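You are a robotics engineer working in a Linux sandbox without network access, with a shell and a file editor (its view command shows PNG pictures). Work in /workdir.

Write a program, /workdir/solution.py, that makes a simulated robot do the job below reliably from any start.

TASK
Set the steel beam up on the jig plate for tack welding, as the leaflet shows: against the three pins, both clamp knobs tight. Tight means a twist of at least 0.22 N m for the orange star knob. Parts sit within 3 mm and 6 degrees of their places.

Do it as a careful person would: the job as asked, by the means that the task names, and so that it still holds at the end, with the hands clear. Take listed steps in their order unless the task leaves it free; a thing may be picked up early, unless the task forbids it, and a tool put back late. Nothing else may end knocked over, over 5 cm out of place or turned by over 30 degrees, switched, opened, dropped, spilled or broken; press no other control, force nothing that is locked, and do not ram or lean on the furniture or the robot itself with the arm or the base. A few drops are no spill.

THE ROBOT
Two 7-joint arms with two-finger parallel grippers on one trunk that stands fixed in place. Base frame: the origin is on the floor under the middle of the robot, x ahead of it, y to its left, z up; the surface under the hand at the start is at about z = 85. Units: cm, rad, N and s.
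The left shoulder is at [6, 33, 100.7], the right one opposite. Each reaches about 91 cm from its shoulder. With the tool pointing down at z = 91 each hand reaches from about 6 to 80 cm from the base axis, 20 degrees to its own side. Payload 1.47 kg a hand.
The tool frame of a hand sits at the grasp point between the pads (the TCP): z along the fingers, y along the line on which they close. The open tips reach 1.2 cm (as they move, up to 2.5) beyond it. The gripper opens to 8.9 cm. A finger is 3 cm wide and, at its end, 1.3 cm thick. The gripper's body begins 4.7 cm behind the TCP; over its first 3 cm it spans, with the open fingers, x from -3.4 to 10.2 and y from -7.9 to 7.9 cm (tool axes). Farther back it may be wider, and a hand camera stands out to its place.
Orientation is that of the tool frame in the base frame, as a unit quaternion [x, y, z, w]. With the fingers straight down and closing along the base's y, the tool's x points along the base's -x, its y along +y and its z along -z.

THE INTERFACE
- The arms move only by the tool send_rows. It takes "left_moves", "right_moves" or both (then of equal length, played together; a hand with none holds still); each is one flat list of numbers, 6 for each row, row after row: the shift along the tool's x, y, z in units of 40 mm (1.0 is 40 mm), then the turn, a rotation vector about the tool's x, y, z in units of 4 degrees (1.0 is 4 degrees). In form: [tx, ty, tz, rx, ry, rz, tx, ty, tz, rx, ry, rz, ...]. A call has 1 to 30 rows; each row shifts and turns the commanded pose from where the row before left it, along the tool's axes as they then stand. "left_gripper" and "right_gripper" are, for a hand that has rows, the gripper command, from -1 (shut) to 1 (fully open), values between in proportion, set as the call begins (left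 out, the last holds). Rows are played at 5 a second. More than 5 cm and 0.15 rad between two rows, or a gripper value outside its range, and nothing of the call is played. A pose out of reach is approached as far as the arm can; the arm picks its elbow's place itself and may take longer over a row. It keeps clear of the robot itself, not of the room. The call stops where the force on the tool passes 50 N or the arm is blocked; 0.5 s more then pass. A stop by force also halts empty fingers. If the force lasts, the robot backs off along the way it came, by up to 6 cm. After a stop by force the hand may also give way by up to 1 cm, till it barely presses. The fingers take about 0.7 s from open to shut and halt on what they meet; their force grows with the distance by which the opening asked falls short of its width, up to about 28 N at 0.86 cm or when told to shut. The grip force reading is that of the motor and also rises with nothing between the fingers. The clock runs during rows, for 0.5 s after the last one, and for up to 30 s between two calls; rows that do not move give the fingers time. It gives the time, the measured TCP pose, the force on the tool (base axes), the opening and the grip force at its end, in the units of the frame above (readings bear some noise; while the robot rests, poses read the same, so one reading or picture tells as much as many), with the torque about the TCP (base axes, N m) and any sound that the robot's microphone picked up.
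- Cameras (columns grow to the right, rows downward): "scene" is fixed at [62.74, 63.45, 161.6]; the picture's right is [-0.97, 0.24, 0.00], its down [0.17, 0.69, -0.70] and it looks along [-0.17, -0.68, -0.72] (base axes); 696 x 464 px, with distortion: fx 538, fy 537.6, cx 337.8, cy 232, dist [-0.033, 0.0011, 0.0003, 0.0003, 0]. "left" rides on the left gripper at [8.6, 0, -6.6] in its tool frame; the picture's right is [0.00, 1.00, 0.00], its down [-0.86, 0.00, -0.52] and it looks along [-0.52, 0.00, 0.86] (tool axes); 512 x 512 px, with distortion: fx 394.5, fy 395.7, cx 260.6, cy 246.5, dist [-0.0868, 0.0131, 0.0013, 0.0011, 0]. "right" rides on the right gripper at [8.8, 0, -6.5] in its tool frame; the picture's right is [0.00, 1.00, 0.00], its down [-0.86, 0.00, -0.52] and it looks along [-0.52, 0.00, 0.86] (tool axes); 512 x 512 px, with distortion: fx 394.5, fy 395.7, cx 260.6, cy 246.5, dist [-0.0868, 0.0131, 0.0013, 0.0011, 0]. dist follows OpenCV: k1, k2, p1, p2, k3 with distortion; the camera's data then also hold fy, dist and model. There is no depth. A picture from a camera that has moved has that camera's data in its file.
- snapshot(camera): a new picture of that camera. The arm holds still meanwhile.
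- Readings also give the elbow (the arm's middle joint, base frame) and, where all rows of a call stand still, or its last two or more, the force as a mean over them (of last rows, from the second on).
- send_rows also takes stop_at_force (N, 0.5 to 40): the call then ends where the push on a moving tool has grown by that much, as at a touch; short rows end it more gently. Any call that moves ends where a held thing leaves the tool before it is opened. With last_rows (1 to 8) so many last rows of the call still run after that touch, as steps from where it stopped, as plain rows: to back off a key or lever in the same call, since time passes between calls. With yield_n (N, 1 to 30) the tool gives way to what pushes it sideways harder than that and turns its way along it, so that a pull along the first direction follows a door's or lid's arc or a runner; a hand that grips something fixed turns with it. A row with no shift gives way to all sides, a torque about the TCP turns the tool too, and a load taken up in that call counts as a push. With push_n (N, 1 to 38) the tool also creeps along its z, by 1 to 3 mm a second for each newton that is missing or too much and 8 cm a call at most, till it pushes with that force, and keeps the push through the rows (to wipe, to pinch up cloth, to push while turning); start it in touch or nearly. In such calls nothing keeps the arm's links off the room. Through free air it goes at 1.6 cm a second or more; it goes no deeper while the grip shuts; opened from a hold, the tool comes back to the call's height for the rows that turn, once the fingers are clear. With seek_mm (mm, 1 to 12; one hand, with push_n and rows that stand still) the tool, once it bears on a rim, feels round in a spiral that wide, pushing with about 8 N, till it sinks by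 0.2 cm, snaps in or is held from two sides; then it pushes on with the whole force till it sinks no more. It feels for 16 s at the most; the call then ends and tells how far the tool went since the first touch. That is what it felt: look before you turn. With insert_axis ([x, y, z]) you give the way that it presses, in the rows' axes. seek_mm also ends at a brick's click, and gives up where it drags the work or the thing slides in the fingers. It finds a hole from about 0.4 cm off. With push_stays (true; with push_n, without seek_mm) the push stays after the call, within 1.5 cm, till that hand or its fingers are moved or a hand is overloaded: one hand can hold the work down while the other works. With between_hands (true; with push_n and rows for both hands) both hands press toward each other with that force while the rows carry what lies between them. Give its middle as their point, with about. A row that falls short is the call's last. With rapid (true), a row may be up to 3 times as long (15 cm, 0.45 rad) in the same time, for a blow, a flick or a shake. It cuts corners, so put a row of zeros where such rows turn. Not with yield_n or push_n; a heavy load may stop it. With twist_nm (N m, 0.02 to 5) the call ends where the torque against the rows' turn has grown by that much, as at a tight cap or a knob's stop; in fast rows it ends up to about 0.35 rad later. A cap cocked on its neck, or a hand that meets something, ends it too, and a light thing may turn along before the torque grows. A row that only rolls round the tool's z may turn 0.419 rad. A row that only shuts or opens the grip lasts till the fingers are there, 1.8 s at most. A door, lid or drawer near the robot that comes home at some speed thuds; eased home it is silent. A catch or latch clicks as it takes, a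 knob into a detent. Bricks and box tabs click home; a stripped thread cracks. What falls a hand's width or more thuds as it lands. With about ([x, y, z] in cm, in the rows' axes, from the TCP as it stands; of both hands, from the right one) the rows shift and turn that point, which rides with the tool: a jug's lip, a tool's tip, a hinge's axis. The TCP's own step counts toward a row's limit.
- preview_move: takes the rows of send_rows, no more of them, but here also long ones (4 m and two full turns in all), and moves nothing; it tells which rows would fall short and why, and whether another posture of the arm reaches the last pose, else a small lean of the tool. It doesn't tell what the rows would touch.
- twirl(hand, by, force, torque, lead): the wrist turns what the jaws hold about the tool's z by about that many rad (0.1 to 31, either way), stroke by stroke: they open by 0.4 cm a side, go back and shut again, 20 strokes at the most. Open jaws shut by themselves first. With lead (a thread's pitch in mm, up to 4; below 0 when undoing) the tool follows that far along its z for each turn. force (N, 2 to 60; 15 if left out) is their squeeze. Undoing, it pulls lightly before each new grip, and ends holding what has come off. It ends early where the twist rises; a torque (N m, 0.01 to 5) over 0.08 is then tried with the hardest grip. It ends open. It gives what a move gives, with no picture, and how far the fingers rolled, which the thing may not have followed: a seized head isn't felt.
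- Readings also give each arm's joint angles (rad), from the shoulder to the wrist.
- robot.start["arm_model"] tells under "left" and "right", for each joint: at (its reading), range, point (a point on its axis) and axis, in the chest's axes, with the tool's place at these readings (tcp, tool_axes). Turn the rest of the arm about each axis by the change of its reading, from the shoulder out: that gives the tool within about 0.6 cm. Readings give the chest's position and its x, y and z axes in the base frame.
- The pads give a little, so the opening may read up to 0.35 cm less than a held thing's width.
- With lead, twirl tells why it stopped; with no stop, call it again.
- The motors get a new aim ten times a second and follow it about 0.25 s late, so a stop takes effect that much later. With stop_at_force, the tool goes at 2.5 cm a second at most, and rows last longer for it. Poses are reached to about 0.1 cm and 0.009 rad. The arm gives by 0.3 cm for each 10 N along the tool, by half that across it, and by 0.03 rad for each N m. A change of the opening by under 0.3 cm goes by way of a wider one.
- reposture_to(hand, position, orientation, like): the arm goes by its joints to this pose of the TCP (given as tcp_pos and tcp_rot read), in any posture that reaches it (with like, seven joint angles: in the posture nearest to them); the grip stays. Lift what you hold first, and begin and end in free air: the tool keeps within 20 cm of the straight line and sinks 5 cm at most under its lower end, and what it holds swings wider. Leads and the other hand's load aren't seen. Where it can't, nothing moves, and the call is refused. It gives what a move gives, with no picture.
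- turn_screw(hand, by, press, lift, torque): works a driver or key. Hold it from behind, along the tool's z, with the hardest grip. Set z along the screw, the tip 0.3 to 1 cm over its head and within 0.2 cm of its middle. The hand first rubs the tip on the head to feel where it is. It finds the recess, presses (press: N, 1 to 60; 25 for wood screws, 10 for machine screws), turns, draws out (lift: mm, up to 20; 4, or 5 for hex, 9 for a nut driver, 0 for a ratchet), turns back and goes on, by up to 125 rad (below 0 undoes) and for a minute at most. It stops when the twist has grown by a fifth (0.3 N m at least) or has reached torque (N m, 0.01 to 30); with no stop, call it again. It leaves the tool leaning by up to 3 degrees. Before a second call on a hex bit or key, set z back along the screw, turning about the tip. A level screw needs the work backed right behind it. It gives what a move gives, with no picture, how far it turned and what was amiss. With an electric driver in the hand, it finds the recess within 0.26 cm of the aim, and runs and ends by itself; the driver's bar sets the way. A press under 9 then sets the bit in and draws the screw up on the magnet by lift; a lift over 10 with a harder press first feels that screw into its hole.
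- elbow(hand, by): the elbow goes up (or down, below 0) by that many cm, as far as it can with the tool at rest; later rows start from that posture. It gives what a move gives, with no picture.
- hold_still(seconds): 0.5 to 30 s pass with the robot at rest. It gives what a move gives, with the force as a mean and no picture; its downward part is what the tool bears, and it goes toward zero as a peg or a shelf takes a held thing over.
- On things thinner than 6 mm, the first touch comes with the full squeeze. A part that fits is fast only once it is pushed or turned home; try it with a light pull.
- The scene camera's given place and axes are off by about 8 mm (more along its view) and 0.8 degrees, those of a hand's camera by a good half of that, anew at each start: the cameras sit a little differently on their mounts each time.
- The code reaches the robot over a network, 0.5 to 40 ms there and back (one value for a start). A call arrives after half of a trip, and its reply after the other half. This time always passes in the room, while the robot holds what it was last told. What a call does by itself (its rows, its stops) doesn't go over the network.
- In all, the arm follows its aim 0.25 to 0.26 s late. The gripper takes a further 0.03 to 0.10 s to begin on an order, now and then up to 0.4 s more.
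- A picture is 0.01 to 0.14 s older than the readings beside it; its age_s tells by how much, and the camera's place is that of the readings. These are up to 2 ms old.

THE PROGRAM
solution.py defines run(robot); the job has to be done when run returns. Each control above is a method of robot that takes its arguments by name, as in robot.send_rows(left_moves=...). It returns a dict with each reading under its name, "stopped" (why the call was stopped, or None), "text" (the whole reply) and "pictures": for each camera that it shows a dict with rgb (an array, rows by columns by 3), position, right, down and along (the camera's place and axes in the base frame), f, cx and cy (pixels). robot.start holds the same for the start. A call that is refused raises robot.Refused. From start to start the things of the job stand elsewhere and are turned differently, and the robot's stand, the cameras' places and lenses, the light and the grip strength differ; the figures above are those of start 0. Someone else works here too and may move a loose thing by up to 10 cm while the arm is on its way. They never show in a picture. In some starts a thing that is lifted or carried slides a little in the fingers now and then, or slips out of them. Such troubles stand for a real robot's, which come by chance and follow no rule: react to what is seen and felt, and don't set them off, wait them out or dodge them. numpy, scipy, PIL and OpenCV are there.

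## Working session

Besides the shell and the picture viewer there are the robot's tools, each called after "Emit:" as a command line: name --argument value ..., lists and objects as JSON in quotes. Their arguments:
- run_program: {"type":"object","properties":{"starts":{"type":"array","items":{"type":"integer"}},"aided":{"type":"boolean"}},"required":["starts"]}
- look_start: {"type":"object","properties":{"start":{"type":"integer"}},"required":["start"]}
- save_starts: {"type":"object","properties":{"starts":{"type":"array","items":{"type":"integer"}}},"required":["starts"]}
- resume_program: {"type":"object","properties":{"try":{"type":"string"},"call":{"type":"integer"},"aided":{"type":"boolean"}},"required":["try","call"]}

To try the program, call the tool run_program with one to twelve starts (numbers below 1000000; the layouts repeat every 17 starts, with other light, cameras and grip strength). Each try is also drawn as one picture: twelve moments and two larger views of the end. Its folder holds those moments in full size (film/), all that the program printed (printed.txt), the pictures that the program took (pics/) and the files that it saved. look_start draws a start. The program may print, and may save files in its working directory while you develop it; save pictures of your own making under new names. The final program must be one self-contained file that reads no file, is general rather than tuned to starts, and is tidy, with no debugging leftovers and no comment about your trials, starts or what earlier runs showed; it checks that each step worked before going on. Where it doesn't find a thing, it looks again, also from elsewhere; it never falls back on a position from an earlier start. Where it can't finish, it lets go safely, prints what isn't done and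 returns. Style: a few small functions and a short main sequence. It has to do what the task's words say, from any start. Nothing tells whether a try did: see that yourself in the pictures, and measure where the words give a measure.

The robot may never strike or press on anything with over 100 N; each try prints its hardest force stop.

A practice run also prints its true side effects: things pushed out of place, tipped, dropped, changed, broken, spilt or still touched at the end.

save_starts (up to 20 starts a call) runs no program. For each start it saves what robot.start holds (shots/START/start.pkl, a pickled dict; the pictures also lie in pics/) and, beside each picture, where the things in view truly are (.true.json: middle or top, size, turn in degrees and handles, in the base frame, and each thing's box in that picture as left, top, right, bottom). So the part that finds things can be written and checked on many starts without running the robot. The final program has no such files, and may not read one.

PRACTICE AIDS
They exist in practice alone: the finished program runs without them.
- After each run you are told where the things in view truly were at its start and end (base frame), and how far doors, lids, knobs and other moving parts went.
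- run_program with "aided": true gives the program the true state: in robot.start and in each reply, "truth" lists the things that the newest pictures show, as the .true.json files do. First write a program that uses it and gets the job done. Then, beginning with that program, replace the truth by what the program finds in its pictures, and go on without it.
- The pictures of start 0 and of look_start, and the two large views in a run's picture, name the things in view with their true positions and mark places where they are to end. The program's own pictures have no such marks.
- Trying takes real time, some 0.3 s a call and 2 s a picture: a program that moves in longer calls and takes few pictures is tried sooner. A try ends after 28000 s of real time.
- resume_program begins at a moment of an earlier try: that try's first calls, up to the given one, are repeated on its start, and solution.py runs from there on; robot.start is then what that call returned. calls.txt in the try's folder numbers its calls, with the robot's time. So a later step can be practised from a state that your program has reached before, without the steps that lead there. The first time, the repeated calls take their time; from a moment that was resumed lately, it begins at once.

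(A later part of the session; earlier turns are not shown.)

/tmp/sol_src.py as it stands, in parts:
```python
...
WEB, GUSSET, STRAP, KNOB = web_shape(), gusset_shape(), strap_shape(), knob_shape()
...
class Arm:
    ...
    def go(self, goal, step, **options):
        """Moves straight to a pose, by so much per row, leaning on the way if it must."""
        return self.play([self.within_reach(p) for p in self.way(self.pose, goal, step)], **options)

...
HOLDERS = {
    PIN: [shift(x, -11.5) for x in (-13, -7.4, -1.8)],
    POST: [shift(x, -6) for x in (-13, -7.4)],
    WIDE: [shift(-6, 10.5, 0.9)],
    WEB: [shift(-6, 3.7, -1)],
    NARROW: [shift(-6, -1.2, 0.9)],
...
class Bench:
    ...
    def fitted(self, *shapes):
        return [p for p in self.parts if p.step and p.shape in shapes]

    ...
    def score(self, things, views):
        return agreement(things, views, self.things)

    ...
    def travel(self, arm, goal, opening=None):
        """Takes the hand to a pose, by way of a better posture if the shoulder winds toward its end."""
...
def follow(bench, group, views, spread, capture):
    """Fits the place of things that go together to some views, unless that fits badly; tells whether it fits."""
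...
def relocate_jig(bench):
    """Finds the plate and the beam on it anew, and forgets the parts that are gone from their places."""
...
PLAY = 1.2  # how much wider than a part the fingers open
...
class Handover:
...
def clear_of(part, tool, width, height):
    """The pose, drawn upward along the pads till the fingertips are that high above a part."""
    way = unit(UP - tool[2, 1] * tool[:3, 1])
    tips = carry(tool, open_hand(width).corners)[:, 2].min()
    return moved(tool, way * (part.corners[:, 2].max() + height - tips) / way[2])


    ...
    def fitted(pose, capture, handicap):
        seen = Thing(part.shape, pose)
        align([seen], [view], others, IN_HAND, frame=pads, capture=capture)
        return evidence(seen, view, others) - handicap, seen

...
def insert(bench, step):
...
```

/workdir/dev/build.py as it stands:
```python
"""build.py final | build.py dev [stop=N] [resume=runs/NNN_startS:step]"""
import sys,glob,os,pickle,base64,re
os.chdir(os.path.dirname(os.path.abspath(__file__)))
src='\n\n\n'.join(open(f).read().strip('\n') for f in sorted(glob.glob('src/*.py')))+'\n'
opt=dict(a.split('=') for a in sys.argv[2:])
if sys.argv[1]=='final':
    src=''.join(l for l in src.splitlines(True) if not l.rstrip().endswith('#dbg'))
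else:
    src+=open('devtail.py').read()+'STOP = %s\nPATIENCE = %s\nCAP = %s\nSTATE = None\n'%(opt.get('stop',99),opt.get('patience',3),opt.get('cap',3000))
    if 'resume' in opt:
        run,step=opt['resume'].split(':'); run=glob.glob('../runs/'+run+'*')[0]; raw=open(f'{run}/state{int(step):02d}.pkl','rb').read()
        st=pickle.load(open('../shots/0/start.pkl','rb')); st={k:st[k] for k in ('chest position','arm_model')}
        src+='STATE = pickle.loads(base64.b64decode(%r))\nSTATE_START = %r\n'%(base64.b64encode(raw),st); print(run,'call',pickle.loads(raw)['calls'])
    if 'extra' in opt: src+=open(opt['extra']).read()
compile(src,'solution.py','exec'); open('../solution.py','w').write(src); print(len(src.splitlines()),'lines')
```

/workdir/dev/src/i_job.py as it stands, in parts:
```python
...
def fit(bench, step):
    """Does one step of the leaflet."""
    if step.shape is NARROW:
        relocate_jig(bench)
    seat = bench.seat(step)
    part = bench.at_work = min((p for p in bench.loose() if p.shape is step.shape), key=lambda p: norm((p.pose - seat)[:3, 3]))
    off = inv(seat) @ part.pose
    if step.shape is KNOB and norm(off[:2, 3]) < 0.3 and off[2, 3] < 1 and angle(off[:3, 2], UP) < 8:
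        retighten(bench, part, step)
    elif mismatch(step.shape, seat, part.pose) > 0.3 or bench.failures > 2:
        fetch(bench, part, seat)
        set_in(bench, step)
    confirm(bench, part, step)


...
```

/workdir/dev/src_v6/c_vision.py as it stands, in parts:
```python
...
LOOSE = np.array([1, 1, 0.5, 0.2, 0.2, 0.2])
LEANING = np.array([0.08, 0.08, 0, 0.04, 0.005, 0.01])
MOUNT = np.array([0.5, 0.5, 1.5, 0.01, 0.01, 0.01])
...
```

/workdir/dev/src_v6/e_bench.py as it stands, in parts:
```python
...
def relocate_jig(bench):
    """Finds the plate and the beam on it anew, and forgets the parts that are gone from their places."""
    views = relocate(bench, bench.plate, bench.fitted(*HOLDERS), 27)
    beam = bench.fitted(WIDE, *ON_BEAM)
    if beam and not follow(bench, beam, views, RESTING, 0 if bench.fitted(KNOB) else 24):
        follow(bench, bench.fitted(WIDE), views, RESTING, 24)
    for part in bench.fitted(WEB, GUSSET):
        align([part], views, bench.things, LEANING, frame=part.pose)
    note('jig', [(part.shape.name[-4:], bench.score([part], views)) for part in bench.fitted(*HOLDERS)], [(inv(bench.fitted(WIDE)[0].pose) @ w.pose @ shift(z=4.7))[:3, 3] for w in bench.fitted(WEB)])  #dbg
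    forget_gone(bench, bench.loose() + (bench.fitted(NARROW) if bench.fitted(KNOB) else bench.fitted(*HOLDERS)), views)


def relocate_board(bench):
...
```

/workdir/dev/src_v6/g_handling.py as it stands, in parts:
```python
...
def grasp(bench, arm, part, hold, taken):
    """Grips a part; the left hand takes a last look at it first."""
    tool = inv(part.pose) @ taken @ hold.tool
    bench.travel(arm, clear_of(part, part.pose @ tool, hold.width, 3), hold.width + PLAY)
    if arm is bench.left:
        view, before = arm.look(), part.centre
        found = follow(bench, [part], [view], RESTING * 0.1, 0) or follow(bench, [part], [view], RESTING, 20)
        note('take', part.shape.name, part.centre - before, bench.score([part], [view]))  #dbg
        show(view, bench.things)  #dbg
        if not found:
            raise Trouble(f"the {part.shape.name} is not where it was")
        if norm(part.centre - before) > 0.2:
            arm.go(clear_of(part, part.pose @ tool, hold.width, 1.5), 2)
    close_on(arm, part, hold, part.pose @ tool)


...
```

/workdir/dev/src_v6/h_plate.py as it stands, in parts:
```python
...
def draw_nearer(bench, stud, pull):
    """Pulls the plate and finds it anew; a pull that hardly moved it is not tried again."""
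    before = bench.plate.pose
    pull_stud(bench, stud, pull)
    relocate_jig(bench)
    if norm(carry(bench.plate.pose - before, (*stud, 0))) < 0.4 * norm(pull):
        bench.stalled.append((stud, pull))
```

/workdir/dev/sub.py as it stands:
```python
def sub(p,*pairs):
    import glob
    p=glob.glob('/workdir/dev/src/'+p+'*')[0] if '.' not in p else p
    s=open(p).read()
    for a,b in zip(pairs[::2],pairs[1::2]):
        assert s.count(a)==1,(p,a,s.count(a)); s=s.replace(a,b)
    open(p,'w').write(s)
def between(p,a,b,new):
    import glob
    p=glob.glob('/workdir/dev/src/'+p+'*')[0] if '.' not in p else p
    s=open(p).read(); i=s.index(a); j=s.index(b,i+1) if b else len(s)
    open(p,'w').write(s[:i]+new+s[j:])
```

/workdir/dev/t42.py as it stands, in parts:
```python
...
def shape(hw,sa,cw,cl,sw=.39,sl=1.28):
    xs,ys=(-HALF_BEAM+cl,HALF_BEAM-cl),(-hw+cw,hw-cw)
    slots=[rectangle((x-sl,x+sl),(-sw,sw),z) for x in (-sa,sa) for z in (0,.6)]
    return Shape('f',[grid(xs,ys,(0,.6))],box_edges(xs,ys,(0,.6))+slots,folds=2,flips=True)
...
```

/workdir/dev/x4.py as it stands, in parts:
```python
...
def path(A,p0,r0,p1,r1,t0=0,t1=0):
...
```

```bash
cd /workdir/dev; cat > /tmp/e.py <<'E'
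import sys; sys.path.insert(0,'/workdir/dev')
from sub import *
sub('c_', 'LEANING = np', 'TIPPED = np.array([1, 1, 0.3, 0.02, 0.02, 0.2])\nLEANING = np')
sub('e_', '''    """Finds the plate and the beam on it anew, and forgets the parts that are gone from their places."""''',
 '''    """Finds the plate and the beam on it anew, forgets the parts that are gone from their places, and gives the views."""''',
 '''bench.fitted(KNOB) else bench.fitted(*HOLDERS)), views)
''', '''bench.fitted(KNOB) else bench.fitted(*HOLDERS)), views)
    return views
''')
sub('h_', '''    relocate_jig(bench)
''', '''    views = relocate_jig(bench)
    if bench.score([bench.plate], views) < 0.92:
        follow(bench, [bench.plate] + bench.fitted(*HOLDERS), views, TIPPED, 0)
''', 'Pulls the plate and finds it anew;', 'Pulls the plate and finds it anew, level or not;')
E
python /tmp/e.py; python build.py dev patience=12 cap=3600
```

```text
2126 lines
```

Emit:
run_program --starts '[104,110,107,105,112,116]'

```text
start 104: the program ran to its end; ended at 900 s after 308 calls; force stops 1, the hardest at 53 N; side effects: none; picture: runs/027_start104/film.png
truly, at the start (base frame, cm): jig plate middle [77.8, 21.2, 87.8], turned -135.0 degrees; black locating pin middle [55.9, 15.6, 87.8], turned -135.0 degrees; black locating pin middle [51.9, 11.6, 87.8], turned -135.0 degrees; black locating pin middle [47.9, 7.6, 87.8], turned -135.0 degrees; wide flange middle [66.5, -4.9, 88.2], turned -135.0 degrees; notched web middle [61.7, -0.1, 88.2], turned -135.0 degrees; blued gusset middle [56.6, -14.1, 87.6], turned -45.0 degrees; blued gusset middle [53.0, -17.7, 87.6], turned -45.0 degrees; narrow flange middle [58.2, 3.3, 88.2], turned -135.0 degrees; silver heel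 post middle [59.7, 11.7, 87.7], turned -135.0 degrees; gold clamp strap middle [48.5, -6.0, 88.2], turned -135.0 degrees; silver heel post middle [55.8, 7.7, 87.7], turned -135.0 degrees; gold clamp strap middle [44.9, -9.6, 88.2], turned -135.0 degrees; orange star knob middle [44.5, 4.1, 88.3], turned -135.0 degrees; orange star knob middle [38.2, -2.5, 88.3], turned -135.0 degrees; jig parts board middle [54.8, -1.8, 86.7], turned -135.0 degrees
truly, at the end (base frame, cm): jig plate middle [72.4, 25.1, 87.8], turned -135.0 degrees; black locating pin middle [81.2, 23.3, 87.7], turned -60.0 degrees; black locating pin middle [74.2, 16.3, 87.7], turned -124.0 degrees; black locating pin middle [81.2, 30.4, 87.7], turned -135.0 degrees; wide flange middle [74.9, 22.7, 87.2], turned -135.0 degrees; notched web middle [74.9, 22.7, 89.7], turned -135.0 degrees; blued gusset middle [80.1, 27.9, 89.7], turned -45.0 degrees; blued gusset middle [69.6, 17.5, 89.7], turned -45.0 degrees; narrow flange middle [74.9, 22.7, 92.2], turned -135.0 degrees; silver heel post middle [70.6, 33.9, 87.6], turned -106.0 degrees; gold clamp strap middle [73.5, 31.0, 88.7], turned -135.0 degrees; silver heel post middle [63.5, 26.9, 87.6], turned -121.0 degrees; gold clamp strap middle [66.5, 24.0, 88.7], turned -135.0 degrees; orange star knob middle [74.1, 30.4, 91.2], turned 88.0 degrees; orange star knob middle [67.1, 23.3, 91.2], turned 42.0 degrees
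truly, parts that move: teaching monitor turns from -8 (shut) to 3 (open) degrees: 0 at the start, 0 to 0 on the way, 0 at the end
The beam is set up against the pins and both knobs are tight.
end t 900.20 calls 308 real 1746.27 cpu 134.24

start 110: the program ran to its end; ended at 964 s after 342 calls; force stops 0; side effects: none; picture: runs/027_start110/film.png
truly, at the start (base frame, cm): jig plate middle [77.8, 14.2, 87.8], turned -135.0 degrees; black locating pin middle [55.9, 8.5, 87.8], turned -135.0 degrees; black locating pin middle [51.9, 4.5, 87.8], turned -135.0 degrees; black locating pin middle [47.9, 0.6, 87.8], turned -135.0 degrees; wide flange middle [66.5, -12.0, 88.2], turned -135.0 degrees; notched web middle [61.7, -7.2, 88.2], turned -135.0 degrees; blued gusset middle [56.6, -21.2, 87.6], turned -45.0 degrees; blued gusset middle [53.0, -24.7, 87.6], turned -45.0 degrees; narrow flange middle [58.2, -3.7, 88.2], turned -135.0 degrees; silver heel post middle [59.7, 4.6, 87.7], turned -135.0 degrees; gold clamp strap middle [48.5, -13.1, 88.2], turned -135.0 degrees; silver heel post middle [55.8, 0.6, 87.7], turned -135.0 degrees; gold clamp strap middle [44.9, -16.6, 88.2], turned -135.0 degrees; orange star knob middle [43.0, -4.8, 88.3], turned -135.0 degrees; orange star knob middle [37.3, -8.4, 88.3], turned -129.0 degrees; jig parts board middle [54.8, -8.8, 86.7], turned -135.0 degrees
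truly, at the end (base frame, cm): jig plate middle [71.4, 18.8, 87.8], turned -135.0 degrees; black locating pin middle [80.2, 17.0, 87.7], turned -60.0 degrees; black locating pin middle [73.2, 9.9, 87.7], turned -124.0 degrees; black locating pin middle [80.2, 24.1, 87.7], turned -103.0 degrees; wide flange middle [73.9, 16.4, 87.2], turned -135.0 degrees; notched web middle [73.9, 16.4, 89.7], turned -135.0 degrees; blued gusset middle [79.1, 21.6, 89.7], turned -44.0 degrees; blued gusset middle [68.7, 11.1, 89.7], turned -44.0 degrees; narrow flange middle [74.0, 16.4, 92.2], turned -135.0 degrees; silver heel post middle [69.6, 27.6, 87.6], turned -105.0 degrees; gold clamp strap middle [72.5, 24.8, 88.7], turned -135.0 degrees; silver heel post middle [62.5, 20.5, 87.6], turned -121.0 degrees; gold clamp strap middle [65.5, 17.6, 88.7], turned -135.0 degrees; orange star knob middle [73.1, 24.1, 91.2], turned 87.0 degrees; orange star knob middle [66.1, 17.0, 91.2], turned 71.0 degrees
truly, parts that move: teaching monitor turns from -8 (shut) to 3 (open) degrees: 0 at the start, 0 to 0 on the way, 0 at the end
The beam is set up against the pins and both knobs are tight.
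end t 964.20 calls 342 real 1814.49 cpu 147.16

start 107: the program ran to its end; ended at 1537 s after 720 calls; force stops 0; side effects: none; picture: runs/027_start107/film.png
truly, at the start (base frame, cm): jig plate middle [78.0, 17.1, 87.8], turned 133.0 degrees; black locating pin middle [62.9, 8.5, 87.8], turned -135.0 degrees; black locating pin middle [59.0, 4.5, 87.8], turned -135.0 degrees; black locating pin middle [55.0, 0.6, 87.8], turned -135.0 degrees; wide flange middle [73.5, -12.0, 88.2], turned -135.0 degrees; notched web middle [68.7, -7.2, 88.2], turned -135.0 degrees; blued gusset middle [63.6, -21.2, 87.6], turned -45.0 degrees; blued gusset middle [60.1, -24.7, 87.6], turned -45.0 degrees; narrow flange middle [65.3, -3.7, 88.2], turned -135.0 degrees; silver heel post middle [66.8, 4.6, 87.7], turned -135.0 degrees; gold clamp strap middle [55.5, -13.1, 88.2], turned -135.0 degrees; silver heel post middle [62.9, 0.6, 87.7], turned -135.0 degrees; gold clamp strap middle [52.0, -16.6, 88.2], turned -135.0 degrees; orange star knob middle [50.1, -4.8, 88.3], turned -135.0 degrees; orange star knob middle [45.3, -9.6, 88.3], turned -135.0 degrees; jig parts board middle [61.9, -8.8, 86.7], turned -135.0 degrees
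truly, at the end (base frame, cm): jig plate middle [76.5, 16.3, 87.8], turned 134.0 degrees; black locating pin middle [74.6, 7.4, 87.7], turned -170.0 degrees; black locating pin middle [67.6, 14.6, 87.7], turned -125.0 degrees; black locating pin middle [81.7, 7.3, 87.7], turned -135.0 degrees; wide flange middle [74.0, 13.8, 87.2], turned 134.0 degrees; notched web middle [74.1, 13.8, 89.7], turned 134.0 degrees; blued gusset middle [79.2, 8.5, 89.7], turned 44.0 degrees; blued gusset middle [68.9, 19.1, 89.7], turned 44.0 degrees; narrow flange middle [74.0, 13.8, 92.2], turned 134.0 degrees; silver heel post middle [85.4, 17.9, 87.6], turned -151.0 degrees; gold clamp strap middle [82.4, 15.0, 88.7], turned 135.0 degrees; silver heel post middle [78.4, 25.1, 87.6], turned -104.0 degrees; gold clamp strap middle [75.5, 22.2, 88.7], turned 134.0 degrees; orange star knob middle [81.8, 14.4, 91.2], turned 146.0 degrees; orange star knob middle [74.8, 21.6, 91.2], turned 40.0 degrees
truly, parts that move: teaching monitor turns from -8 (shut) to 3 (open) degrees: 0 at the start, 0 to 0 on the way, 0 at the end
Trying again: the wide flange slipped from the fingers.
Trying again: the fingers met something beside the web.
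Trying again: the fingers met something beside the web.
Trying again: the clamp strap slipped from the fingers.
Trying again: the clamp strap slipped from the fingers.
The beam is set up against the pins and both knobs are tight.
end t 1537.00 calls 720 real 2877.88 cpu 236.25

start 105: the program ran to its end; ended at 805 s after 284 calls; force stops 0; side effects: none; picture: runs/027_start105/film.png
truly, at the start (base frame, cm): jig plate middle [73.8, 21.3, 87.8], turned -113.0 degrees; black locating pin middle [48.8, 15.6, 87.8], turned -135.0 degrees; black locating pin middle [44.8, 11.6, 87.8], turned -135.0 degrees; black locating pin middle [40.9, 7.6, 87.8], turned -135.0 degrees; wide flange middle [59.4, -4.9, 88.2], turned -135.0 degrees; notched web middle [54.6, -0.1, 88.2], turned -135.0 degrees; blued gusset middle [49.5, -14.1, 87.6], turned -45.0 degrees; blued gusset middle [46.0, -17.7, 87.6], turned -45.0 degrees; narrow flange middle [51.1, 3.3, 88.2], turned -135.0 degrees; silver heel post middle [52.7, 11.7, 87.7], turned -135.0 degrees; gold clamp strap middle [41.4, -6.0, 88.2], turned -135.0 degrees; silver heel post middle [48.7, 7.7, 87.7], turned -135.0 degrees; gold clamp strap middle [37.9, -9.6, 88.2], turned -135.0 degrees; orange star knob middle [35.9, 2.3, 88.3], turned -135.0 degrees; orange star knob middle [31.1, -2.5, 88.3], turned -135.0 degrees; jig parts board middle [47.7, -1.8, 86.7], turned -135.0 degrees
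truly, at the end (base frame, cm): jig plate middle [72.6, 23.0, 87.8], turned -119.0 degrees; black locating pin middle [81.6, 23.7, 87.7], turned -63.0 degrees; black locating pin middle [76.7, 15.0, 87.7], turned -123.0 degrees; black locating pin middle [79.7, 30.6, 87.7], turned -104.0 degrees; wide flange middle [75.7, 21.4, 87.2], turned -119.0 degrees; notched web middle [75.7, 21.4, 89.7], turned -119.0 degrees; blued gusset middle [79.3, 27.9, 89.7], turned -29.0 degrees; blued gusset middle [72.1, 14.9, 89.7], turned -29.0 degrees; narrow flange middle [75.7, 21.4, 92.2], turned -119.0 degrees; silver heel post middle [68.5, 31.1, 87.6], turned -120.0 degrees; gold clamp strap middle [72.0, 29.2, 88.7], turned -119.0 degrees; silver heel post middle [63.6, 22.3, 87.6], turned -120.0 degrees; gold clamp strap middle [67.2, 20.3, 88.7], turned -119.0 degrees; orange star knob middle [72.8, 28.6, 91.2], turned 88.0 degrees; orange star knob middle [68.0, 19.9, 91.2], turned 74.0 degrees
truly, parts that move: teaching monitor turns from -8 (shut) to 3 (open) degrees: 0 at the start, 0 to 0 on the way, 0 at the end
The beam is set up against the pins and both knobs are tight.
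end t 804.80 calls 284 real 1546.04 cpu 90.87

start 112: the program ran to its end; ended at 1008 s after 362 calls; force stops 0; side effects: none; picture: runs/027_start112/film.png
truly, at the start (base frame, cm): jig plate middle [74.2, 17.7, 87.8], turned -135.0 degrees; black locating pin middle [52.3, 12.0, 87.8], turned -135.0 degrees; black locating pin middle [48.4, 8.1, 87.8], turned -135.0 degrees; black locating pin middle [44.4, 4.1, 87.8], turned -135.0 degrees; wide flange middle [62.9, -8.5, 88.2], turned -135.0 degrees; notched web middle [58.1, -3.7, 88.2], turned -135.0 degrees; blued gusset middle [53.0, -17.7, 87.6], turned -45.0 degrees; blued gusset middle [49.5, -21.2, 87.6], turned -45.0 degrees; narrow flange middle [54.7, -0.2, 88.2], turned -135.0 degrees; silver heel post middle [56.2, 8.1, 87.7], turned -135.0 degrees; gold clamp strap middle [44.9, -9.6, 88.2], turned -135.0 degrees; silver heel post middle [52.3, 4.2, 87.7], turned -135.0 degrees; gold clamp strap middle [41.4, -13.1, 88.2], turned -135.0 degrees; orange star knob middle [39.5, -1.3, 88.3], turned -135.0 degrees; orange star knob middle [32.8, -5.9, 88.3], turned -126.0 degrees; jig parts board middle [51.3, -5.3, 86.7], turned -135.0 degrees
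truly, at the end (base frame, cm): jig plate middle [72.7, 19.3, 87.8], turned -130.0 degrees; black locating pin middle [81.7, 18.3, 87.7], turned -64.0 degrees; black locating pin middle [75.3, 10.6, 87.7], turned -98.0 degrees; black locating pin middle [81.0, 25.4, 87.7], turned -96.0 degrees; wide flange middle [75.4, 17.1, 87.2], turned -129.0 degrees; notched web middle [75.5, 17.1, 89.7], turned -129.0 degrees; blued gusset middle [80.2, 22.8, 89.7], turned -39.0 degrees; blued gusset middle [70.8, 11.4, 89.7], turned -40.0 degrees; narrow flange middle [75.5, 17.1, 92.2], turned -129.0 degrees; silver heel post middle [70.1, 27.9, 87.6], turned -116.0 degrees; gold clamp strap middle [73.3, 25.2, 88.7], turned -130.0 degrees; silver heel post middle [63.7, 20.2, 87.6], turned -114.0 degrees; gold clamp strap middle [66.9, 17.6, 88.7], turned -129.0 degrees; orange star knob middle [74.0, 24.7, 91.2], turned 79.0 degrees; orange star knob middle [67.6, 17.0, 91.2], turned 76.0 degrees
truly, parts that move: teaching monitor turns from -8 (shut) to 3 (open) degrees: 0 at the start, 0 to 0 on the way, 0 at the end
Trying again: the locating pin slipped from the fingers.
Trying again: the locating pin slipped from the fingers.
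The beam is set up against the pins and both knobs are tight.
end t 1007.50 calls 362 real 1885.15 cpu 177.99

start 116: the program ran to its end; ended at 946 s after 328 calls; force stops 0; side effects: none; picture: runs/027_start116/film.png
truly, at the start (base frame, cm): jig plate middle [74.2, 24.8, 87.8], turned -135.0 degrees; black locating pin middle [52.3, 19.1, 87.8], turned -135.0 degrees; black locating pin middle [48.4, 15.1, 87.8], turned -135.0 degrees; black locating pin middle [44.4, 11.2, 87.8], turned -135.0 degrees; wide flange middle [62.9, -1.4, 88.2], turned -135.0 degrees; notched web middle [58.1, 3.4, 88.2], turned -135.0 degrees; blued gusset middle [53.0, -10.6, 87.6], turned -45.0 degrees; blued gusset middle [49.5, -14.1, 87.6], turned -45.0 degrees; narrow flange middle [54.7, 6.9, 88.2], turned -135.0 degrees; silver heel post middle [56.2, 15.2, 87.7], turned -135.0 degrees; gold clamp strap middle [44.9, -2.5, 88.2], turned -135.0 degrees; silver heel post middle [74.2, 6.2, 87.1], turned -117.0 degrees; gold clamp strap middle [41.4, -6.0, 88.2], turned -135.0 degrees; orange star knob middle [46.2, 6.4, 88.3], turned 115.0 degrees; orange star knob middle [34.8, -0.3, 88.3], turned 163.0 degrees; jig parts board middle [51.3, 1.8, 86.7], turned -135.0 degrees
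truly, at the end (base frame, cm): jig plate middle [73.4, 26.8, 87.8], turned -130.0 degrees; black locating pin middle [82.4, 25.9, 87.7], turned -87.0 degrees; black locating pin middle [76.0, 18.2, 87.7], turned -131.0 degrees; black locating pin middle [81.8, 32.9, 87.7], turned -71.0 degrees; wide flange middle [76.1, 24.7, 87.2], turned -130.0 degrees; notched web middle [76.2, 24.7, 89.7], turned -130.0 degrees; blued gusset middle [80.9, 30.4, 89.7], turned -40.0 degrees; blued gusset middle [71.4, 19.0, 89.7], turned -40.0 degrees; narrow flange middle [76.2, 24.7, 92.2], turned -130.0 degrees; silver heel post middle [70.9, 35.5, 87.6], turned -115.0 degrees; gold clamp strap middle [74.0, 32.9, 88.7], turned -130.0 degrees; silver heel post middle [64.5, 27.8, 87.6], turned -106.0 degrees; gold clamp strap middle [67.6, 25.3, 88.7], turned -130.0 degrees; orange star knob middle [74.7, 32.3, 91.2], turned -146.0 degrees; orange star knob middle [68.3, 24.6, 91.2], turned 77.0 degrees
truly, parts that move: teaching monitor turns from -8 (shut) to 3 (open) degrees: 0 at the start, 0 to 0 on the way, 0 at the end
The beam is set up against the pins and both knobs are tight.
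end t 946.20 calls 328 real 1806.43 cpu 156.38
```

```bash
cd /workdir/dev; for r in 104 110 107 105; do echo == $r; ./lg 027_start$r '=== step 11' '=== step 12' 230 | grep '^tug\|^stroke\|twirl\|^lower' | head -14; done
```

```text
== 104
lower [-0.02 -0.05  0.76] [-0.1 -0.6 -0.3] True
stroke 119.99 [-0.04 -0.04  0.72] [-8.  -1.9  6. ] [-0.02  0.05  0.01] 3.33 
tug 0.00 [-8.4 -3.1  4.7]
tug 0.00 [-4.2 -2.1  3.2]
tug 0.00 [-3.3 -2.4  2.2]
tug 0.00 [-3.8  0.  -1. ]
tug 0.00 [-2.  -1.6 -3.2]
#254 t573.7 twirl n0 {'hand': 'left', 'by': 31, 'force': 25, 'torque': 0.35, 'lead': 1.25} p[74.07, 30.41, 93.26] F[0.1, -0.5, -0.1] T[0.0, -0.03, 0.0] w4.88 e116 stops so far: 2, the hardest at 53 N | fingers rolled: 16.75 | stro
#255 t638.3 twirl n0 {'hand': 'left', 'by': 31, 'force': 25, 'torque': 0.35, 'lead': 1.25} p[74.17, 30.38, 92.97] F[-0.4, 0.1, -0.4] T[0.0, 0.03, 0.01] w4.88 e115 stops so far: 2, the hardest at 53 N | fingers rolled: 15.70 | stro
#256 t661.5 twirl n0 {'hand': 'left', 'by': 31, 'force': 25, 'torque': 0.35, 'lead': 1.25} p[74.15, 30.43, 92.93] F[-0.5, 0.8, -0.3] T[0.02, -0.02, -0.01] w4.88 e116 stops so far: 2, the hardest at 53 N | fingers rolled: 0.64 | st
== 110
lower [-0.05  0.04  0.79] [ 0.   2.5 -0.6] True
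stroke 119.39 [-0.04  0.05  0.74] [-8.9  4.3  6.4] [-0.05  0.02 -0.01] 3.32 
tug 0.00 [-13.6   5.    5.3]
tug 0.00 [-8.6  5.7  2.1]
tug 0.00 [-9.8  4.9  1.2]
tug 0.00 [-9.9  5.7 -0.5]
tug 0.00 [-5.2  3.7 -2.2]
tug 0.00 [-2.5  2.9 -5.6]
#284 t654.2 twirl n0 {'hand': 'left', 'by': 31, 'force': 25, 'torque': 0.35, 'lead': 1.25} p[73.03, 24.07, 93.4] F[0.4, 0.6, 0.0] T[0.01, 0.0, 0.02] w4.87 e116 stops so far: 1 | fingers rolled: 16.93 | strokes: 6
#285 t716.4 twirl n0 {'hand': 'left', 'by': 31, 'force': 25, 'torque': 0.35, 'lead': 1.25} p[73.06, 24.11, 93.18] F[0.5, 0.6, 0.1] T[0.0, 0.02, 0.0] w4.87 e116 stops so far: 1 | fingers rolled: 15.70 | strokes: 6
#286 t739.1 twirl n0 {'hand': 'left', 'by': 31, 'force': 25, 'torque': 0.35, 'lead': 1.25} p[73.02, 24.02, 93.22] F[-0.6, -1.0, -0.6] T[-0.03, 0.0, 0.0] w4.87 e117 stops so far: 1 | fingers rolled: 0.47 | strokes: 2 | stopped: the
== 107
lower [0.05 0.01 0.66] [-0.1  0.6  1.8] True
stroke 60.07 [ 0.04 -0.05  0.63] [1.3 0.5 5.9] [0.03 0.12 0.05] 3.33 
tug 0.00 [-0.1  0.9  5.3]
tug 0.00 [0.4 0.2 4.2]
tug 0.00 [-0.9 -0.6  3.6]
tug 0.00 [ 5.8 -0.8  1. ]
tug 0.00 [-1.5  1.1 -4.5]
stroke 59.90 [ 0.05 -0.04  0.67] [1.2 0.2 7.1] [0.04 0.1  0.01] 3.37 
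stroke 60.08 [ 0.05 -0.04  0.58] [-1.3 -0.3  6.5] [0.02 0.18 0.  ] 3.34 
stroke 60.00 [-0.02  0.03  0.58] [-4.  -0.7  6.1] [-0.08 -0.1  -0.02] 3.35 
stroke 59.99 [ 0.02 -0.03  0.66] [-4.8  0.3  6.1] [-0.06 -0.07 -0.02] 3.36 
stroke 59.64 [ 0.03 -0.03  0.56] [ 0.8 -0.4  5.4] [-0.06 -0.01  0.03] 3.34 
stroke 59.94 [ 0.01 -0.03  0.49] [-2.2  0.3  6.3] [-0.04  0.13  0.05] 3.35 
stroke 59.71 [ 0.04 -0.03  0.47] [1.1 0.  5.3] [-0.02 -0.01  0.04] 3.37 
== 105
lower [-0.02 -0.02  0.71] [ 1.8 -0.9 -0.7] True
stroke 119.79 [-0.04 -0.01  0.66] [ 3.3 -0.6  5. ] [-0.06 -0.03  0.03] 3.32 
tug 0.00 [0.2 0.6 3.2]
tug 0.00 [1.8 1.3 3.2]
tug 0.00 [ 2.3 -1.5  1.7]
tug 0.01 [ 3.1 -0.4  0.4]
tug 0.01 [ 2.9 -0.9 -0.9]
tug 0.01 [ 8.2 -0.6 -3.4]
#229 t494.4 twirl n0 {'hand': 'left', 'by': 31, 'force': 25, 'torque': 0.35, 'lead': 1.25} p[72.78, 28.67, 93.2] F[0.1, 0.3, -0.1] T[-0.04, -0.03, 0.02] w4.87 e118 fingers rolled: 16.75 | strokes: 6
#230 t556.3 twirl n0 {'hand': 'left', 'by': 31, 'force': 25, 'torque': 0.35, 'lead': 1.25} p[72.79, 28.6, 93.03] F[0.1, 0.6, 0.4] T[-0.01, 0.02, -0.02] w4.87 e117 fingers rolled: 15.70 | strokes: 6
#231 t579.4 twirl n0 {'hand': 'left', 'by': 31, 'force': 25, 'torque': 0.35, 'lead': 1.25} p[72.91, 28.64, 93.09] F[0.0, 0.2, -0.4] T[0.0, -0.03, 0.0] w4.87 e118 fingers rolled: 0.64 | strokes: 2 | stopped: the twist at the wrist 
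```

```bash
cd /workdir/dev; ./lg 027_start107 | sed -n '/=== step 3/,/=== step 5/p' | grep -v '^verify' | cut -c1-170
```

```text
=== step 3 wide flange call 146 t 341.60 cpu 77.58
plan wide flange right 14.50 width 5.60  [ 71.41 -14.14  90.1   -0.    -0.   209.01] Handover
gripped [-0.03 -0.01 -0.09] 5.59 [ 1.   1.4 -0.5] False
PRINT Trying again: the wide flange slipped from the fingers.
relocate jig plate [76.5  16.27 86.9 ] 134.08 0.93
jig (( pin 0.91) ( pin 0.91) ( pin 0.89)) ()
relocate parts board [61.86 -8.85 87.  ] -134.91 0.94
=== step 3 wide flange call 162 t 396.10 cpu 94.32
plan wide flange right 14.62 width 5.60  [ 71.38 -14.1   90.1   -0.    -0.   209.36] Handover
gripped [-0.08  0.   -0.01] 5.58 [-0.8 -0.4  0.2] False
handover [ 57.22  -6.02 107.08  84.9  -16.55 122.97] [ 61.77  -3.31 105.56 -89.    -3.51 233.86]
load [-0.02  0.    0.12] [-0.01 -0.56 -0.01] px 0.88 0.93 0.93 50.51
gripped [-0.05  0.02 -0.08] 5.60 [-0.1 -1.   0.4] False
load [-0.2   0.05  0.28] [ 0.03  3.2  -0.19] px 6.41 0.31 0.81 28.33
load [-0.03 -0.03  0.05] [0.01 0.28 0.05] px 1.23 0.71 0.89 32.01
lined up [-0.01  0.02  0.57] [-0.31 -0.03  0.2 ] False
lower [0.02 0.1  0.09] [-2.4 -0.6  5.8] False
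slide [0.47 3.52 0.1 ] [ 7.8  2.8 -0.1] False
slide [-0.06  3.56  0.1 ] [ 3.  -0.7 -0.5] True
confirm wide flange [ 0.09  0.03 -0.04] [ 0.47 -0.37 -0.03] 0.93
=== step 4 web call 189 t 467.80 cpu 108.40
plan web left 4.04 width 0.60 final [ 68.05  -6.9   90.52   3.74 -16.17 258.99] NoneType
take web [-0.02  0.03  0.  ] 0.80
PRINT Trying again: the fingers met something beside the web.
relocate jig plate [76.52 16.26 86.9 ] 134.06 0.92
jig (( pin 0.87) ( pin 0.86) ( pin 0.80) (ange 0.96)) ()
relocate parts board [61.86 -8.86 87.  ] -134.91 0.96
=== step 4 web call 203 t 501.30 cpu 116.85
plan web left 4.95 width 0.60 final [ 68.07  -6.87  90.52   3.72 -16.17 258.89] NoneType
take web [-0.05 -0.02  0.  ] 0.80
PRINT Trying again: the fingers met something beside the web.
relocate jig plate [76.51 16.24 86.9 ] 134.14 0.94
jig (( pin 0.84) ( pin 0.84) ( pin 0.81) (ange 0.89)) ()
relocate parts board [61.86 -8.87 87.  ] -134.94 0.95
=== step 4 web call 217 t 532.70 cpu 123.35
plan web left 5.70 width 0.60 final [ 67.97  -7.02  90.52   3.71 -16.18 258.98] NoneType
take web [-0.02  0.02  0.  ] 0.80
gripped [0.02 0.05 0.03] 0.60 [ 5.3 -2.3 -0.6] False
load [0.06 0.03 0.06] [-0.08  0.19 -0.24] px 2.65 0.72 0.88 21.87
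lined up [ 0.   -0.01  0.55] [-0.21  0.24 -0.09] False
lower [-0.02  0.01 -0.08] [0.1 0.  3.4] False
slide [0.06 3.55 0.55] [ 6.2  2.6 -2.1] False
slide [-0.05  3.53  0.53] [-2.7  8.4  0. ] False
confirm web [-0.04 -0.03 -0.08] [-0.05 -0.14 -0.1 ] 0.87
=== step 5 gusset call 233 t 561.50 cpu 126.08
```

```bash
cd /workdir/dev; ./lg 027_start107 '=== step 3' 'PRINT' 250 | head -14; ./lg 027_start107 '=== step 4' '=== step 5' 250 | grep -A6 '^take web'; grep -n 'show\|^take web' -B2 ../runs/027_start107/log.txt | grep snapshot | head -3;  ./lg 027_start107 '=== step 11' '=== step 12' 230 | grep '^stroke' | tail -5; cd ../runs; grep -h 'PRINT Trying' 02[2347]_*/log.txt | sort | uniq -c | sort -rn
```

```text
=== step 3 wide flange call 146 t 341.60 cpu 77.58
plan wide flange right 14.50 width 5.60  [ 71.41 -14.14  90.1   -0.    -0.   209.01] Handover
travel 20 114.70
#147 t357.6 n21 {} p[26.07, 47.24, 114.62] F[-0.5, 0.7, 0.2] T[0.02, 0.01, -0.03] w3.64 e124 stops so far: 2
travel 18 114.74
#148 t362.6 n19 {'right_gripper': 0.52} p[71.41, -14.08, 93.61] F[-0.1, 0.3, -0.6] T[0.02, 0.01, -0.03] w6.82 e116 stops so far: 2
#149 t364.8 n7 {'stop_at_force': 8} p[71.38, -14.16, 90.19] F[-0.5, 0.4, 0.7] T[-0.02, 0.01, 0.01] w6.82 e116 stops so far: 2
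#150 t366.2 n1 {'right_gripper': -1.0} p[71.38, -14.16, 90.18] F[1.0, 1.4, -0.5] T[-0.19, 0.16, -0.01] w5.59 e116 stops so far: 2
gripped [-0.03 -0.01 -0.09] 5.59 [ 1.   1.4 -0.5] False
#151 t368.4 n4 {'stop_at_force': 25} p[71.46, -14.13, 92.26] F[0.3, 0.4, -0.6] T[0.05, -0.01, 0.01] w0.00 e116 stops so far: 2 | stopped in row 4 (right hand): the held thing left the tool; the commanded pose is now the measured one
PRINT Trying again: the wide flange slipped from the fingers.
=== step 3 wide flange call 162 t 396.10 cpu 94.32
plan wide flange right 14.62 width 5.60  [ 71.38 -14.1   90.1   -0.    -0.   209.36] Handover
travel 18 114.70
take web [-0.02  0.03  0.  ] 0.80
#192 t477.5 n12 {'stop_at_force': 8} p[67.75, -6.61, 93.52] F[-0.3, 0.4, 0.5] T[0.01, -0.01, 0.01] w1.72 e109 stops so far: 2 | stopped in row 9 (left hand): touch
PRINT Trying again: the fingers met something beside the web.
#193 t478.4 n1 {'g': -0.34} p[67.67, -6.59, 93.54] F[-0.6, -0.4, -0.5] T[0.0, -0.01, 0.01] w2.95 e109 stops so far: 2
#194 t479.3 n1 {'right_gripper': 0.79} p[26.06, -46.93, 114.8] F[0.6, 0.0, -0.1] T[-0.01, -0.02, 0.0] w7.99 e126 stops so far: 2
travel 3 114.80
#195 t481.0 n4 {} p[26.02, -47.05, 114.7] F[0.5, 0.1, 1.0] T[0.0, 0.0, 0.04] w7.99 e126 stops so far: 2
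--
take web [-0.05 -0.02  0.  ] 0.80
#206 t509.2 n12 {'stop_at_force': 8} p[67.94, -6.49, 93.03] F[1.2, 1.3, 1.2] T[0.02, -0.05, 0.02] w1.76 e108 stops so far: 2 | stopped in row 10 (left hand): touch
PRINT Trying again: the fingers met something beside the web.
#207 t510.3 n1 {'g': -0.33} p[67.7, -6.64, 92.98] F[-0.3, 0.2, -0.4] T[-0.05, -0.05, -0.05] w2.96 e108 stops so far: 2
#208 t511.3 n1 {'right_gripper': 1.0} p[25.98, -46.97, 114.68] F[-0.8, 0.4, -0.9] T[0.0, 0.01, 0.03] w8.86 e126 stops so far: 2
travel 3 114.70
#209 t512.9 n4 {} p[25.98, -46.97, 114.68] F[-0.2, -0.6, -0.6] T[0.0, 0.02, 0.0] w8.86 e126 stops so far: 2
--
take web [-0.02  0.02  0.  ] 0.80
#220 t540.9 n13 {'stop_at_force': 8} p[68.0, -7.02, 90.5] F[1.0, 0.2, 0.3] T[0.01, 0.0, 0.01] w1.79 e107 stops so far: 2
#221 t542.0 n1 {'g': -1.0} p[68.02, -7.04, 90.5] F[5.3, -2.3, -0.6] T[0.15, 0.19, -0.04] w0.60 e107 stops so far: 2
gripped [0.02 0.05 0.03] 0.60 [ 5.3 -2.3 -0.6] False
#222 t544.2 n4 {'stop_at_force': 25} p[67.72, -6.74, 92.31] F[-0.1, 0.1, -3.6] T[0.0, 0.02, 0.03] w0.60 e108 stops so far: 2
travel 15 96.34
#223 t549.8 n19 {} p[73.83, 14.03, 93.87] F[-0.8, -0.2, -3.3] T[0.01, 0.02, -0.01] w0.60 e112 stops so far: 2
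479-      #191 snapshot left age 0.038
527-      #205 snapshot left age 0.04
575-      #219 snapshot left age 0.024
stroke 60.09 [-0.04  0.03 -0.01] [-4.1 -0.3  6.2] [ 0.01 -0.09 -0.01] 3.38 
stroke 59.98 [ 0.04 -0.05  0.  ] [-4.5 -2.   7.3] [ 0.03 -0.11 -0.01] 3.38 
stroke 59.80 [ 0.02 -0.02 -0.05] [-3.  -1.6  5.3] [-0.01 -0.1   0.01] 3.37 
stroke 44.49 [ 0.03 -0.04 -0.11] [-0.4 -0.7  0.8] [-0.05 -0.15 -0.21] 3.37 stopped in row 10 (left hand): the torque grew by the amount
stroke 3.08 [ 0.11 -0.01 -0.07] [0.9 0.8 0.1] [-0.41 -0.08 -0.26] 3.24 stopped in row 3 (left hand): the torque grew by the amount 
      9 PRINT Trying again: the wide flange slipped from the fingers.
      4 PRINT Trying again: the web slipped from the fingers.
      4 PRINT Trying again: the star knob is not where it was.
      4 PRINT Trying again: not to be seen: star knob.
      3 PRINT Trying again: the locating pin slipped from the fingers.
      3 PRINT Trying again: the clamp strap slipped from the fingers.
      2 PRINT Trying again: the star knob slipped from the fingers.
      2 PRINT Trying again: the fingers met something beside the web.
      2 PRINT Trying again: the fingers met something beside the heel post.
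      1 PRINT Trying again: the wide flange does not sit in its place.
      1 PRINT Trying again: the web is not where it was.
      1 PRINT Trying again: the star knob does not lie as it should.
      1 PRINT Trying again: the star knob does not get tight.
      1 PRINT Trying again: the star knob cannot be set in as it is held.
      1 PRINT Trying again: the locating pin does not sit in its place.
      1 PRINT Trying again: the locating pin does not come free.
      1 PRINT Trying again: the heel post slipped from the fingers.
      1 PRINT Trying again: the gusset cannot be set in as it is held.
      1 PRINT Trying again: the fingers did not close on the web.
      1 PRINT Trying again: the clamp strap is not where it was.
```

```bash
cd /workdir/dev; cat > /tmp/e.py <<'E'
import sys; sys.path.insert(0,'/workdir/dev')
from sub import *
sub('g_', '''    """Grips a part; the left hand takes a last look at it first."""
    tool = inv(part.pose) @ taken @ hold.tool
    bench.travel(arm, clear_of(part, part.pose @ tool, hold.width, 3), hold.width + PLAY)
''', '''    """Grips a part, coming down along its faces as it now stands; the left hand takes a last look at it first."""
    tool = inv(part.pose) @ taken @ hold.tool
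    square = min(part.shape.symmetries, key=lambda way_round: norm(part.pose @ way_round - taken)) @ hold.tool

    def above(height):
        return clear_of(part, part.pose @ square, hold.width, height) @ inv(square) @ tool

    bench.travel(arm, above(3), hold.width + PLAY)
''', 'arm.go(clear_of(part, part.pose @ tool, hold.width, 1.5), 2)', 'arm.go(above(1.5), 2)')
E
python /tmp/e.py; ./lg 024_start93 | sed -n '/=== step 7/,/=== step 9/p' | grep -v '^verify' | cut -c1-170;  ./lg 024_start93 '=== step 7' '=== step 9' 200 | grep -B4 'met something'
```

```text
=== step 7 heel post call 213 t 480.10 cpu 115.43
plan heel post left 0.01 width 2.30 final [ 59.74   4.57  89.76  -0.     0.   147.81] NoneType
take heel post [ 0.02 -0.03  0.  ] 0.75
gripped [-0.02 -0.03 -0.01] 2.26 [ 0.1 -0.8  0.3] False
PRINT Trying again: the heel post slipped from the fingers.
relocate jig plate [72.66 19.67 86.89] -135.10 0.94
jig (( pin 0.74) ( pin 0.79) ( pin 0.69) (ange 0.89) (web 0.61) (sset 0.52) (sset 0.65)) ([-0.03  0.    5.3 ])
relocate parts board [54.79 -8.88 86.99] -135.05 0.97
candidates heel post ((0.35 [55.92  8.7  86.32]) (0.34 [59.23 13.81 86.57]))
candidates heel post ((0.56 [59.38 13.77 86.38]) (0.29 [59.26 11.67 89.35]))
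examine heel post [58.96 13.58 86.19] tilt 128.08 (0.31) True
candidates heel post ((0.35 [56.73 -5.64 87.88]) (0.33 [57.02 12.06 86.49]))
candidates heel post ((0.34 [88.94  2.61 86.18]) (0.34 [81.9  -3.4  86.01]))
candidates heel post ((0.33 [56.62 -5.84 87.7 ]) (0.32 [59.45 10.35 87.01]))
candidates heel post ((0.28 [59.24  3.7  88.39]) (0.28 [52.02  4.21 86.34]))
candidates heel post ((0.35 [62.37 -5.18 87.65]) (0.34 [ 66.92 -18.04  86.76]))
candidates heel post ((0.59 [59.23 13.9  86.32]) (0.39 [59.96 14.59 87.18]))
examine heel post [58.98 13.63 86.29] tilt 125.70 (0.33) True
candidates heel post ((0.59 [58.3  12.41 86.11]) (0.36 [58.08 12.65 86.11]))
examine heel post [58.3  12.42 86.12] tilt 90.00 (0.64 0.64) True
=== step 7 heel post call 325 t 851.50 cpu 310.79
plan heel post left 23.29 width 4.15  [ 58.68  12.72  87.7    0.     0.   238.94] ndarray
take heel post [-0.02 -0.01  0.  ] 0.72
PRINT Trying again: the fingers met something beside the heel post.
relocate jig plate [72.64 19.65 86.89] -135.09 0.93
jig (( pin 0.67) ( pin 0.76) ( pin 0.61) (ange 0.90) (web 0.57) (sset 0.56) (sset 0.66)) ([-0.04  0.    5.3 ])
relocate parts board [54.76 -8.87 86.99] -135.03 0.97
candidates heel post ((0.59 [58.28 12.4  86.1 ]) (0.32 [58.75 13.62 86.44]))
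examine heel post [58.3  12.41 86.12] tilt 90.00 (0.68 0.69) True
=== step 7 heel post call 353 t 947.40 cpu 356.83
plan heel post right 23.32 width 4.15  [ 58.68  12.71  88.36   0.     0.   177.12] ndarray
PRINT Trying again: the fingers met something beside the heel post.
relocate jig plate [72.66 19.68 86.89] -135.11 0.93
jig (( pin 0.68) ( pin 0.76) ( pin 0.62) (ange 0.89) (web 0.61) (sset 0.56) (sset 0.62)) ([-0.04 -0.    5.3 ])
relocate parts board [54.78 -8.87 86.99] -135.06 0.96
candidates heel post ((0.60 [58.28 12.4  86.11]) (0.30 [58.84 13.58 86.48]))
examine heel post [58.31 12.41 86.12] tilt 90.00 (0.69 0.69) True
=== step 7 heel post call 381 t 1053.50 cpu 404.65
plan heel post right 26.21 width 4.15  [ 58.7   12.72  88.23   0.     0.   176.84] ndarray
gripped [0.08 0.   0.06] 4.21 [ 0.9  0.  -0.4] False
lay down [-1.81 -6.85  1.13] [ 50.34  -2.58  90.17   0.     0.   265.48]
lower [0.05 0.04 0.02] [-0.9  0.1  0.7] True
examine heel post [50.71 -3.   88.1 ] tilt 90.00 (0.61 0.62) True
plan heel post right 18.28 width 2.30 final [ 48.83  -4.07  89.93  22.21 -39.14 175.53] ndarray
gripped [0.08 0.01 0.03] 2.27 [-0.4  0.7  0.2] False
lay down [-2.65 -7.56  1.4 ] [ 50.38  -0.02  91.15 -39.   -22.46 263.31]
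lower [ 0.04 -0.08  0.05] [-0.3 -0.4 -0.4] True
examine heel post [51.3  -1.7  89.06] tilt 0.00 (0.77 0.74 0.74) True
plan heel post left 1.85 width 2.30 final [ 50.96  -2.03  91.47   9.89  -9.91 262.85] NoneType
take heel post [0.05 0.05 0.  ] 0.67
gripped [-0.01 -0.03 -0.01] 2.25 [1.1 0.3 0.4] False
load [-0.02 -0.05 -0.02] [-0.06 -0.21 -0.  ] px 1.85 0.55 0.70 14.48
lined up [-0.04 -0.03  0.21] [ 0.08 -0.12 -0.09] False
lower [0.02 0.01 0.03] [ 0.5  1.3 -0.2] True
confirm heel post [-0.01 -0.04  0.01] [-0.25 -0.39  0.  ] 0.74
=== step 8 heel post call 431 t 1205.50 cpu 454.27
plan heel post left 0.21 width 2.30 final [ 55.78   0.63  89.76  -0.     0.   182.97] NoneType
take heel post [ 0.04 -0.06  0.  ] 0.70
gripped [ 0.01  0.08 -0.07] 2.26 [-1.   0.7  0.7] False
load [0.02 0.01 0.15] [-0.06 -0.03 -0.  ] px 4.34 0.32 0.71 14.66
lined up [-0.    0.08  0.22] [-0.26  0.19  0.35] False
lower [ 0.05 -0.    0.05] [ 2.2 -0.8  0.9] True
confirm heel post [-0.06  0.01  0.05] [-0.27  0.47 -0.  ] 0.80
=== step 9 clamp strap call 448 t 1232.60 cpu 457.66
#326 t875.6 n22 {'g': 0.20} p[58.73, 12.62, 92.51] F[0.8, 0.5, -0.2] T[-0.02, -0.01, 0.02] w5.42 e126 stops so far: 1
follow heel post [-0.03 -0.01  0.  ] -0.00 0.72
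take heel post [-0.02 -0.01  0.  ] 0.72
#328 t878.6 n10 {'stop_at_force': 8} p[58.64, 12.6, 89.18] F[-0.6, 0.7, 3.2] T[-0.09, 0.02, -0.01] w5.39 e125 stops so far: 1 | stopped in row 10 (left hand): touch
PRINT Trying again: the fingers met something beside the heel post.
--
#354 t969.2 n16 {} p[26.01, 47.08, 114.74] F[0.6, 0.2, -1.2] T[0.0, 0.02, 0.01] w8.87 e124 stops so far: 1
travel 20 114.68
#355 t974.9 n21 {'right_gripper': 0.20} p[58.66, 12.69, 92.55] F[-0.1, 0.8, 0.3] T[0.0, 0.03, 0.01] w5.36 e112 stops so far: 1
#356 t977.5 n9 {'stop_at_force': 8} p[58.51, 12.72, 89.21] F[0.1, -0.1, 1.8] T[-0.05, 0.02, -0.05] w5.42 e113 stops so far: 1 | stopped in row 9 (right hand): touch
PRINT Trying again: the fingers met something beside the heel post.
```

```bash
cd /workdir/runs; grep -ho 'heard: [^|]*' 02[2347]_*/log.txt | sort | uniq -c; grep -l 'not where it was' 01[89]_*/log.txt 02*/log.txt; cd ../dev; python build.py dev patience=12 cap=3600
```

```text
      1 heard: thud 
018_start28/log.txt
019_start22/log.txt
021_start34/log.txt
022_start61/log.txt
022_start65/log.txt
022_start66/log.txt
023_start72/log.txt
023_start77/log.txt
2131 lines
```

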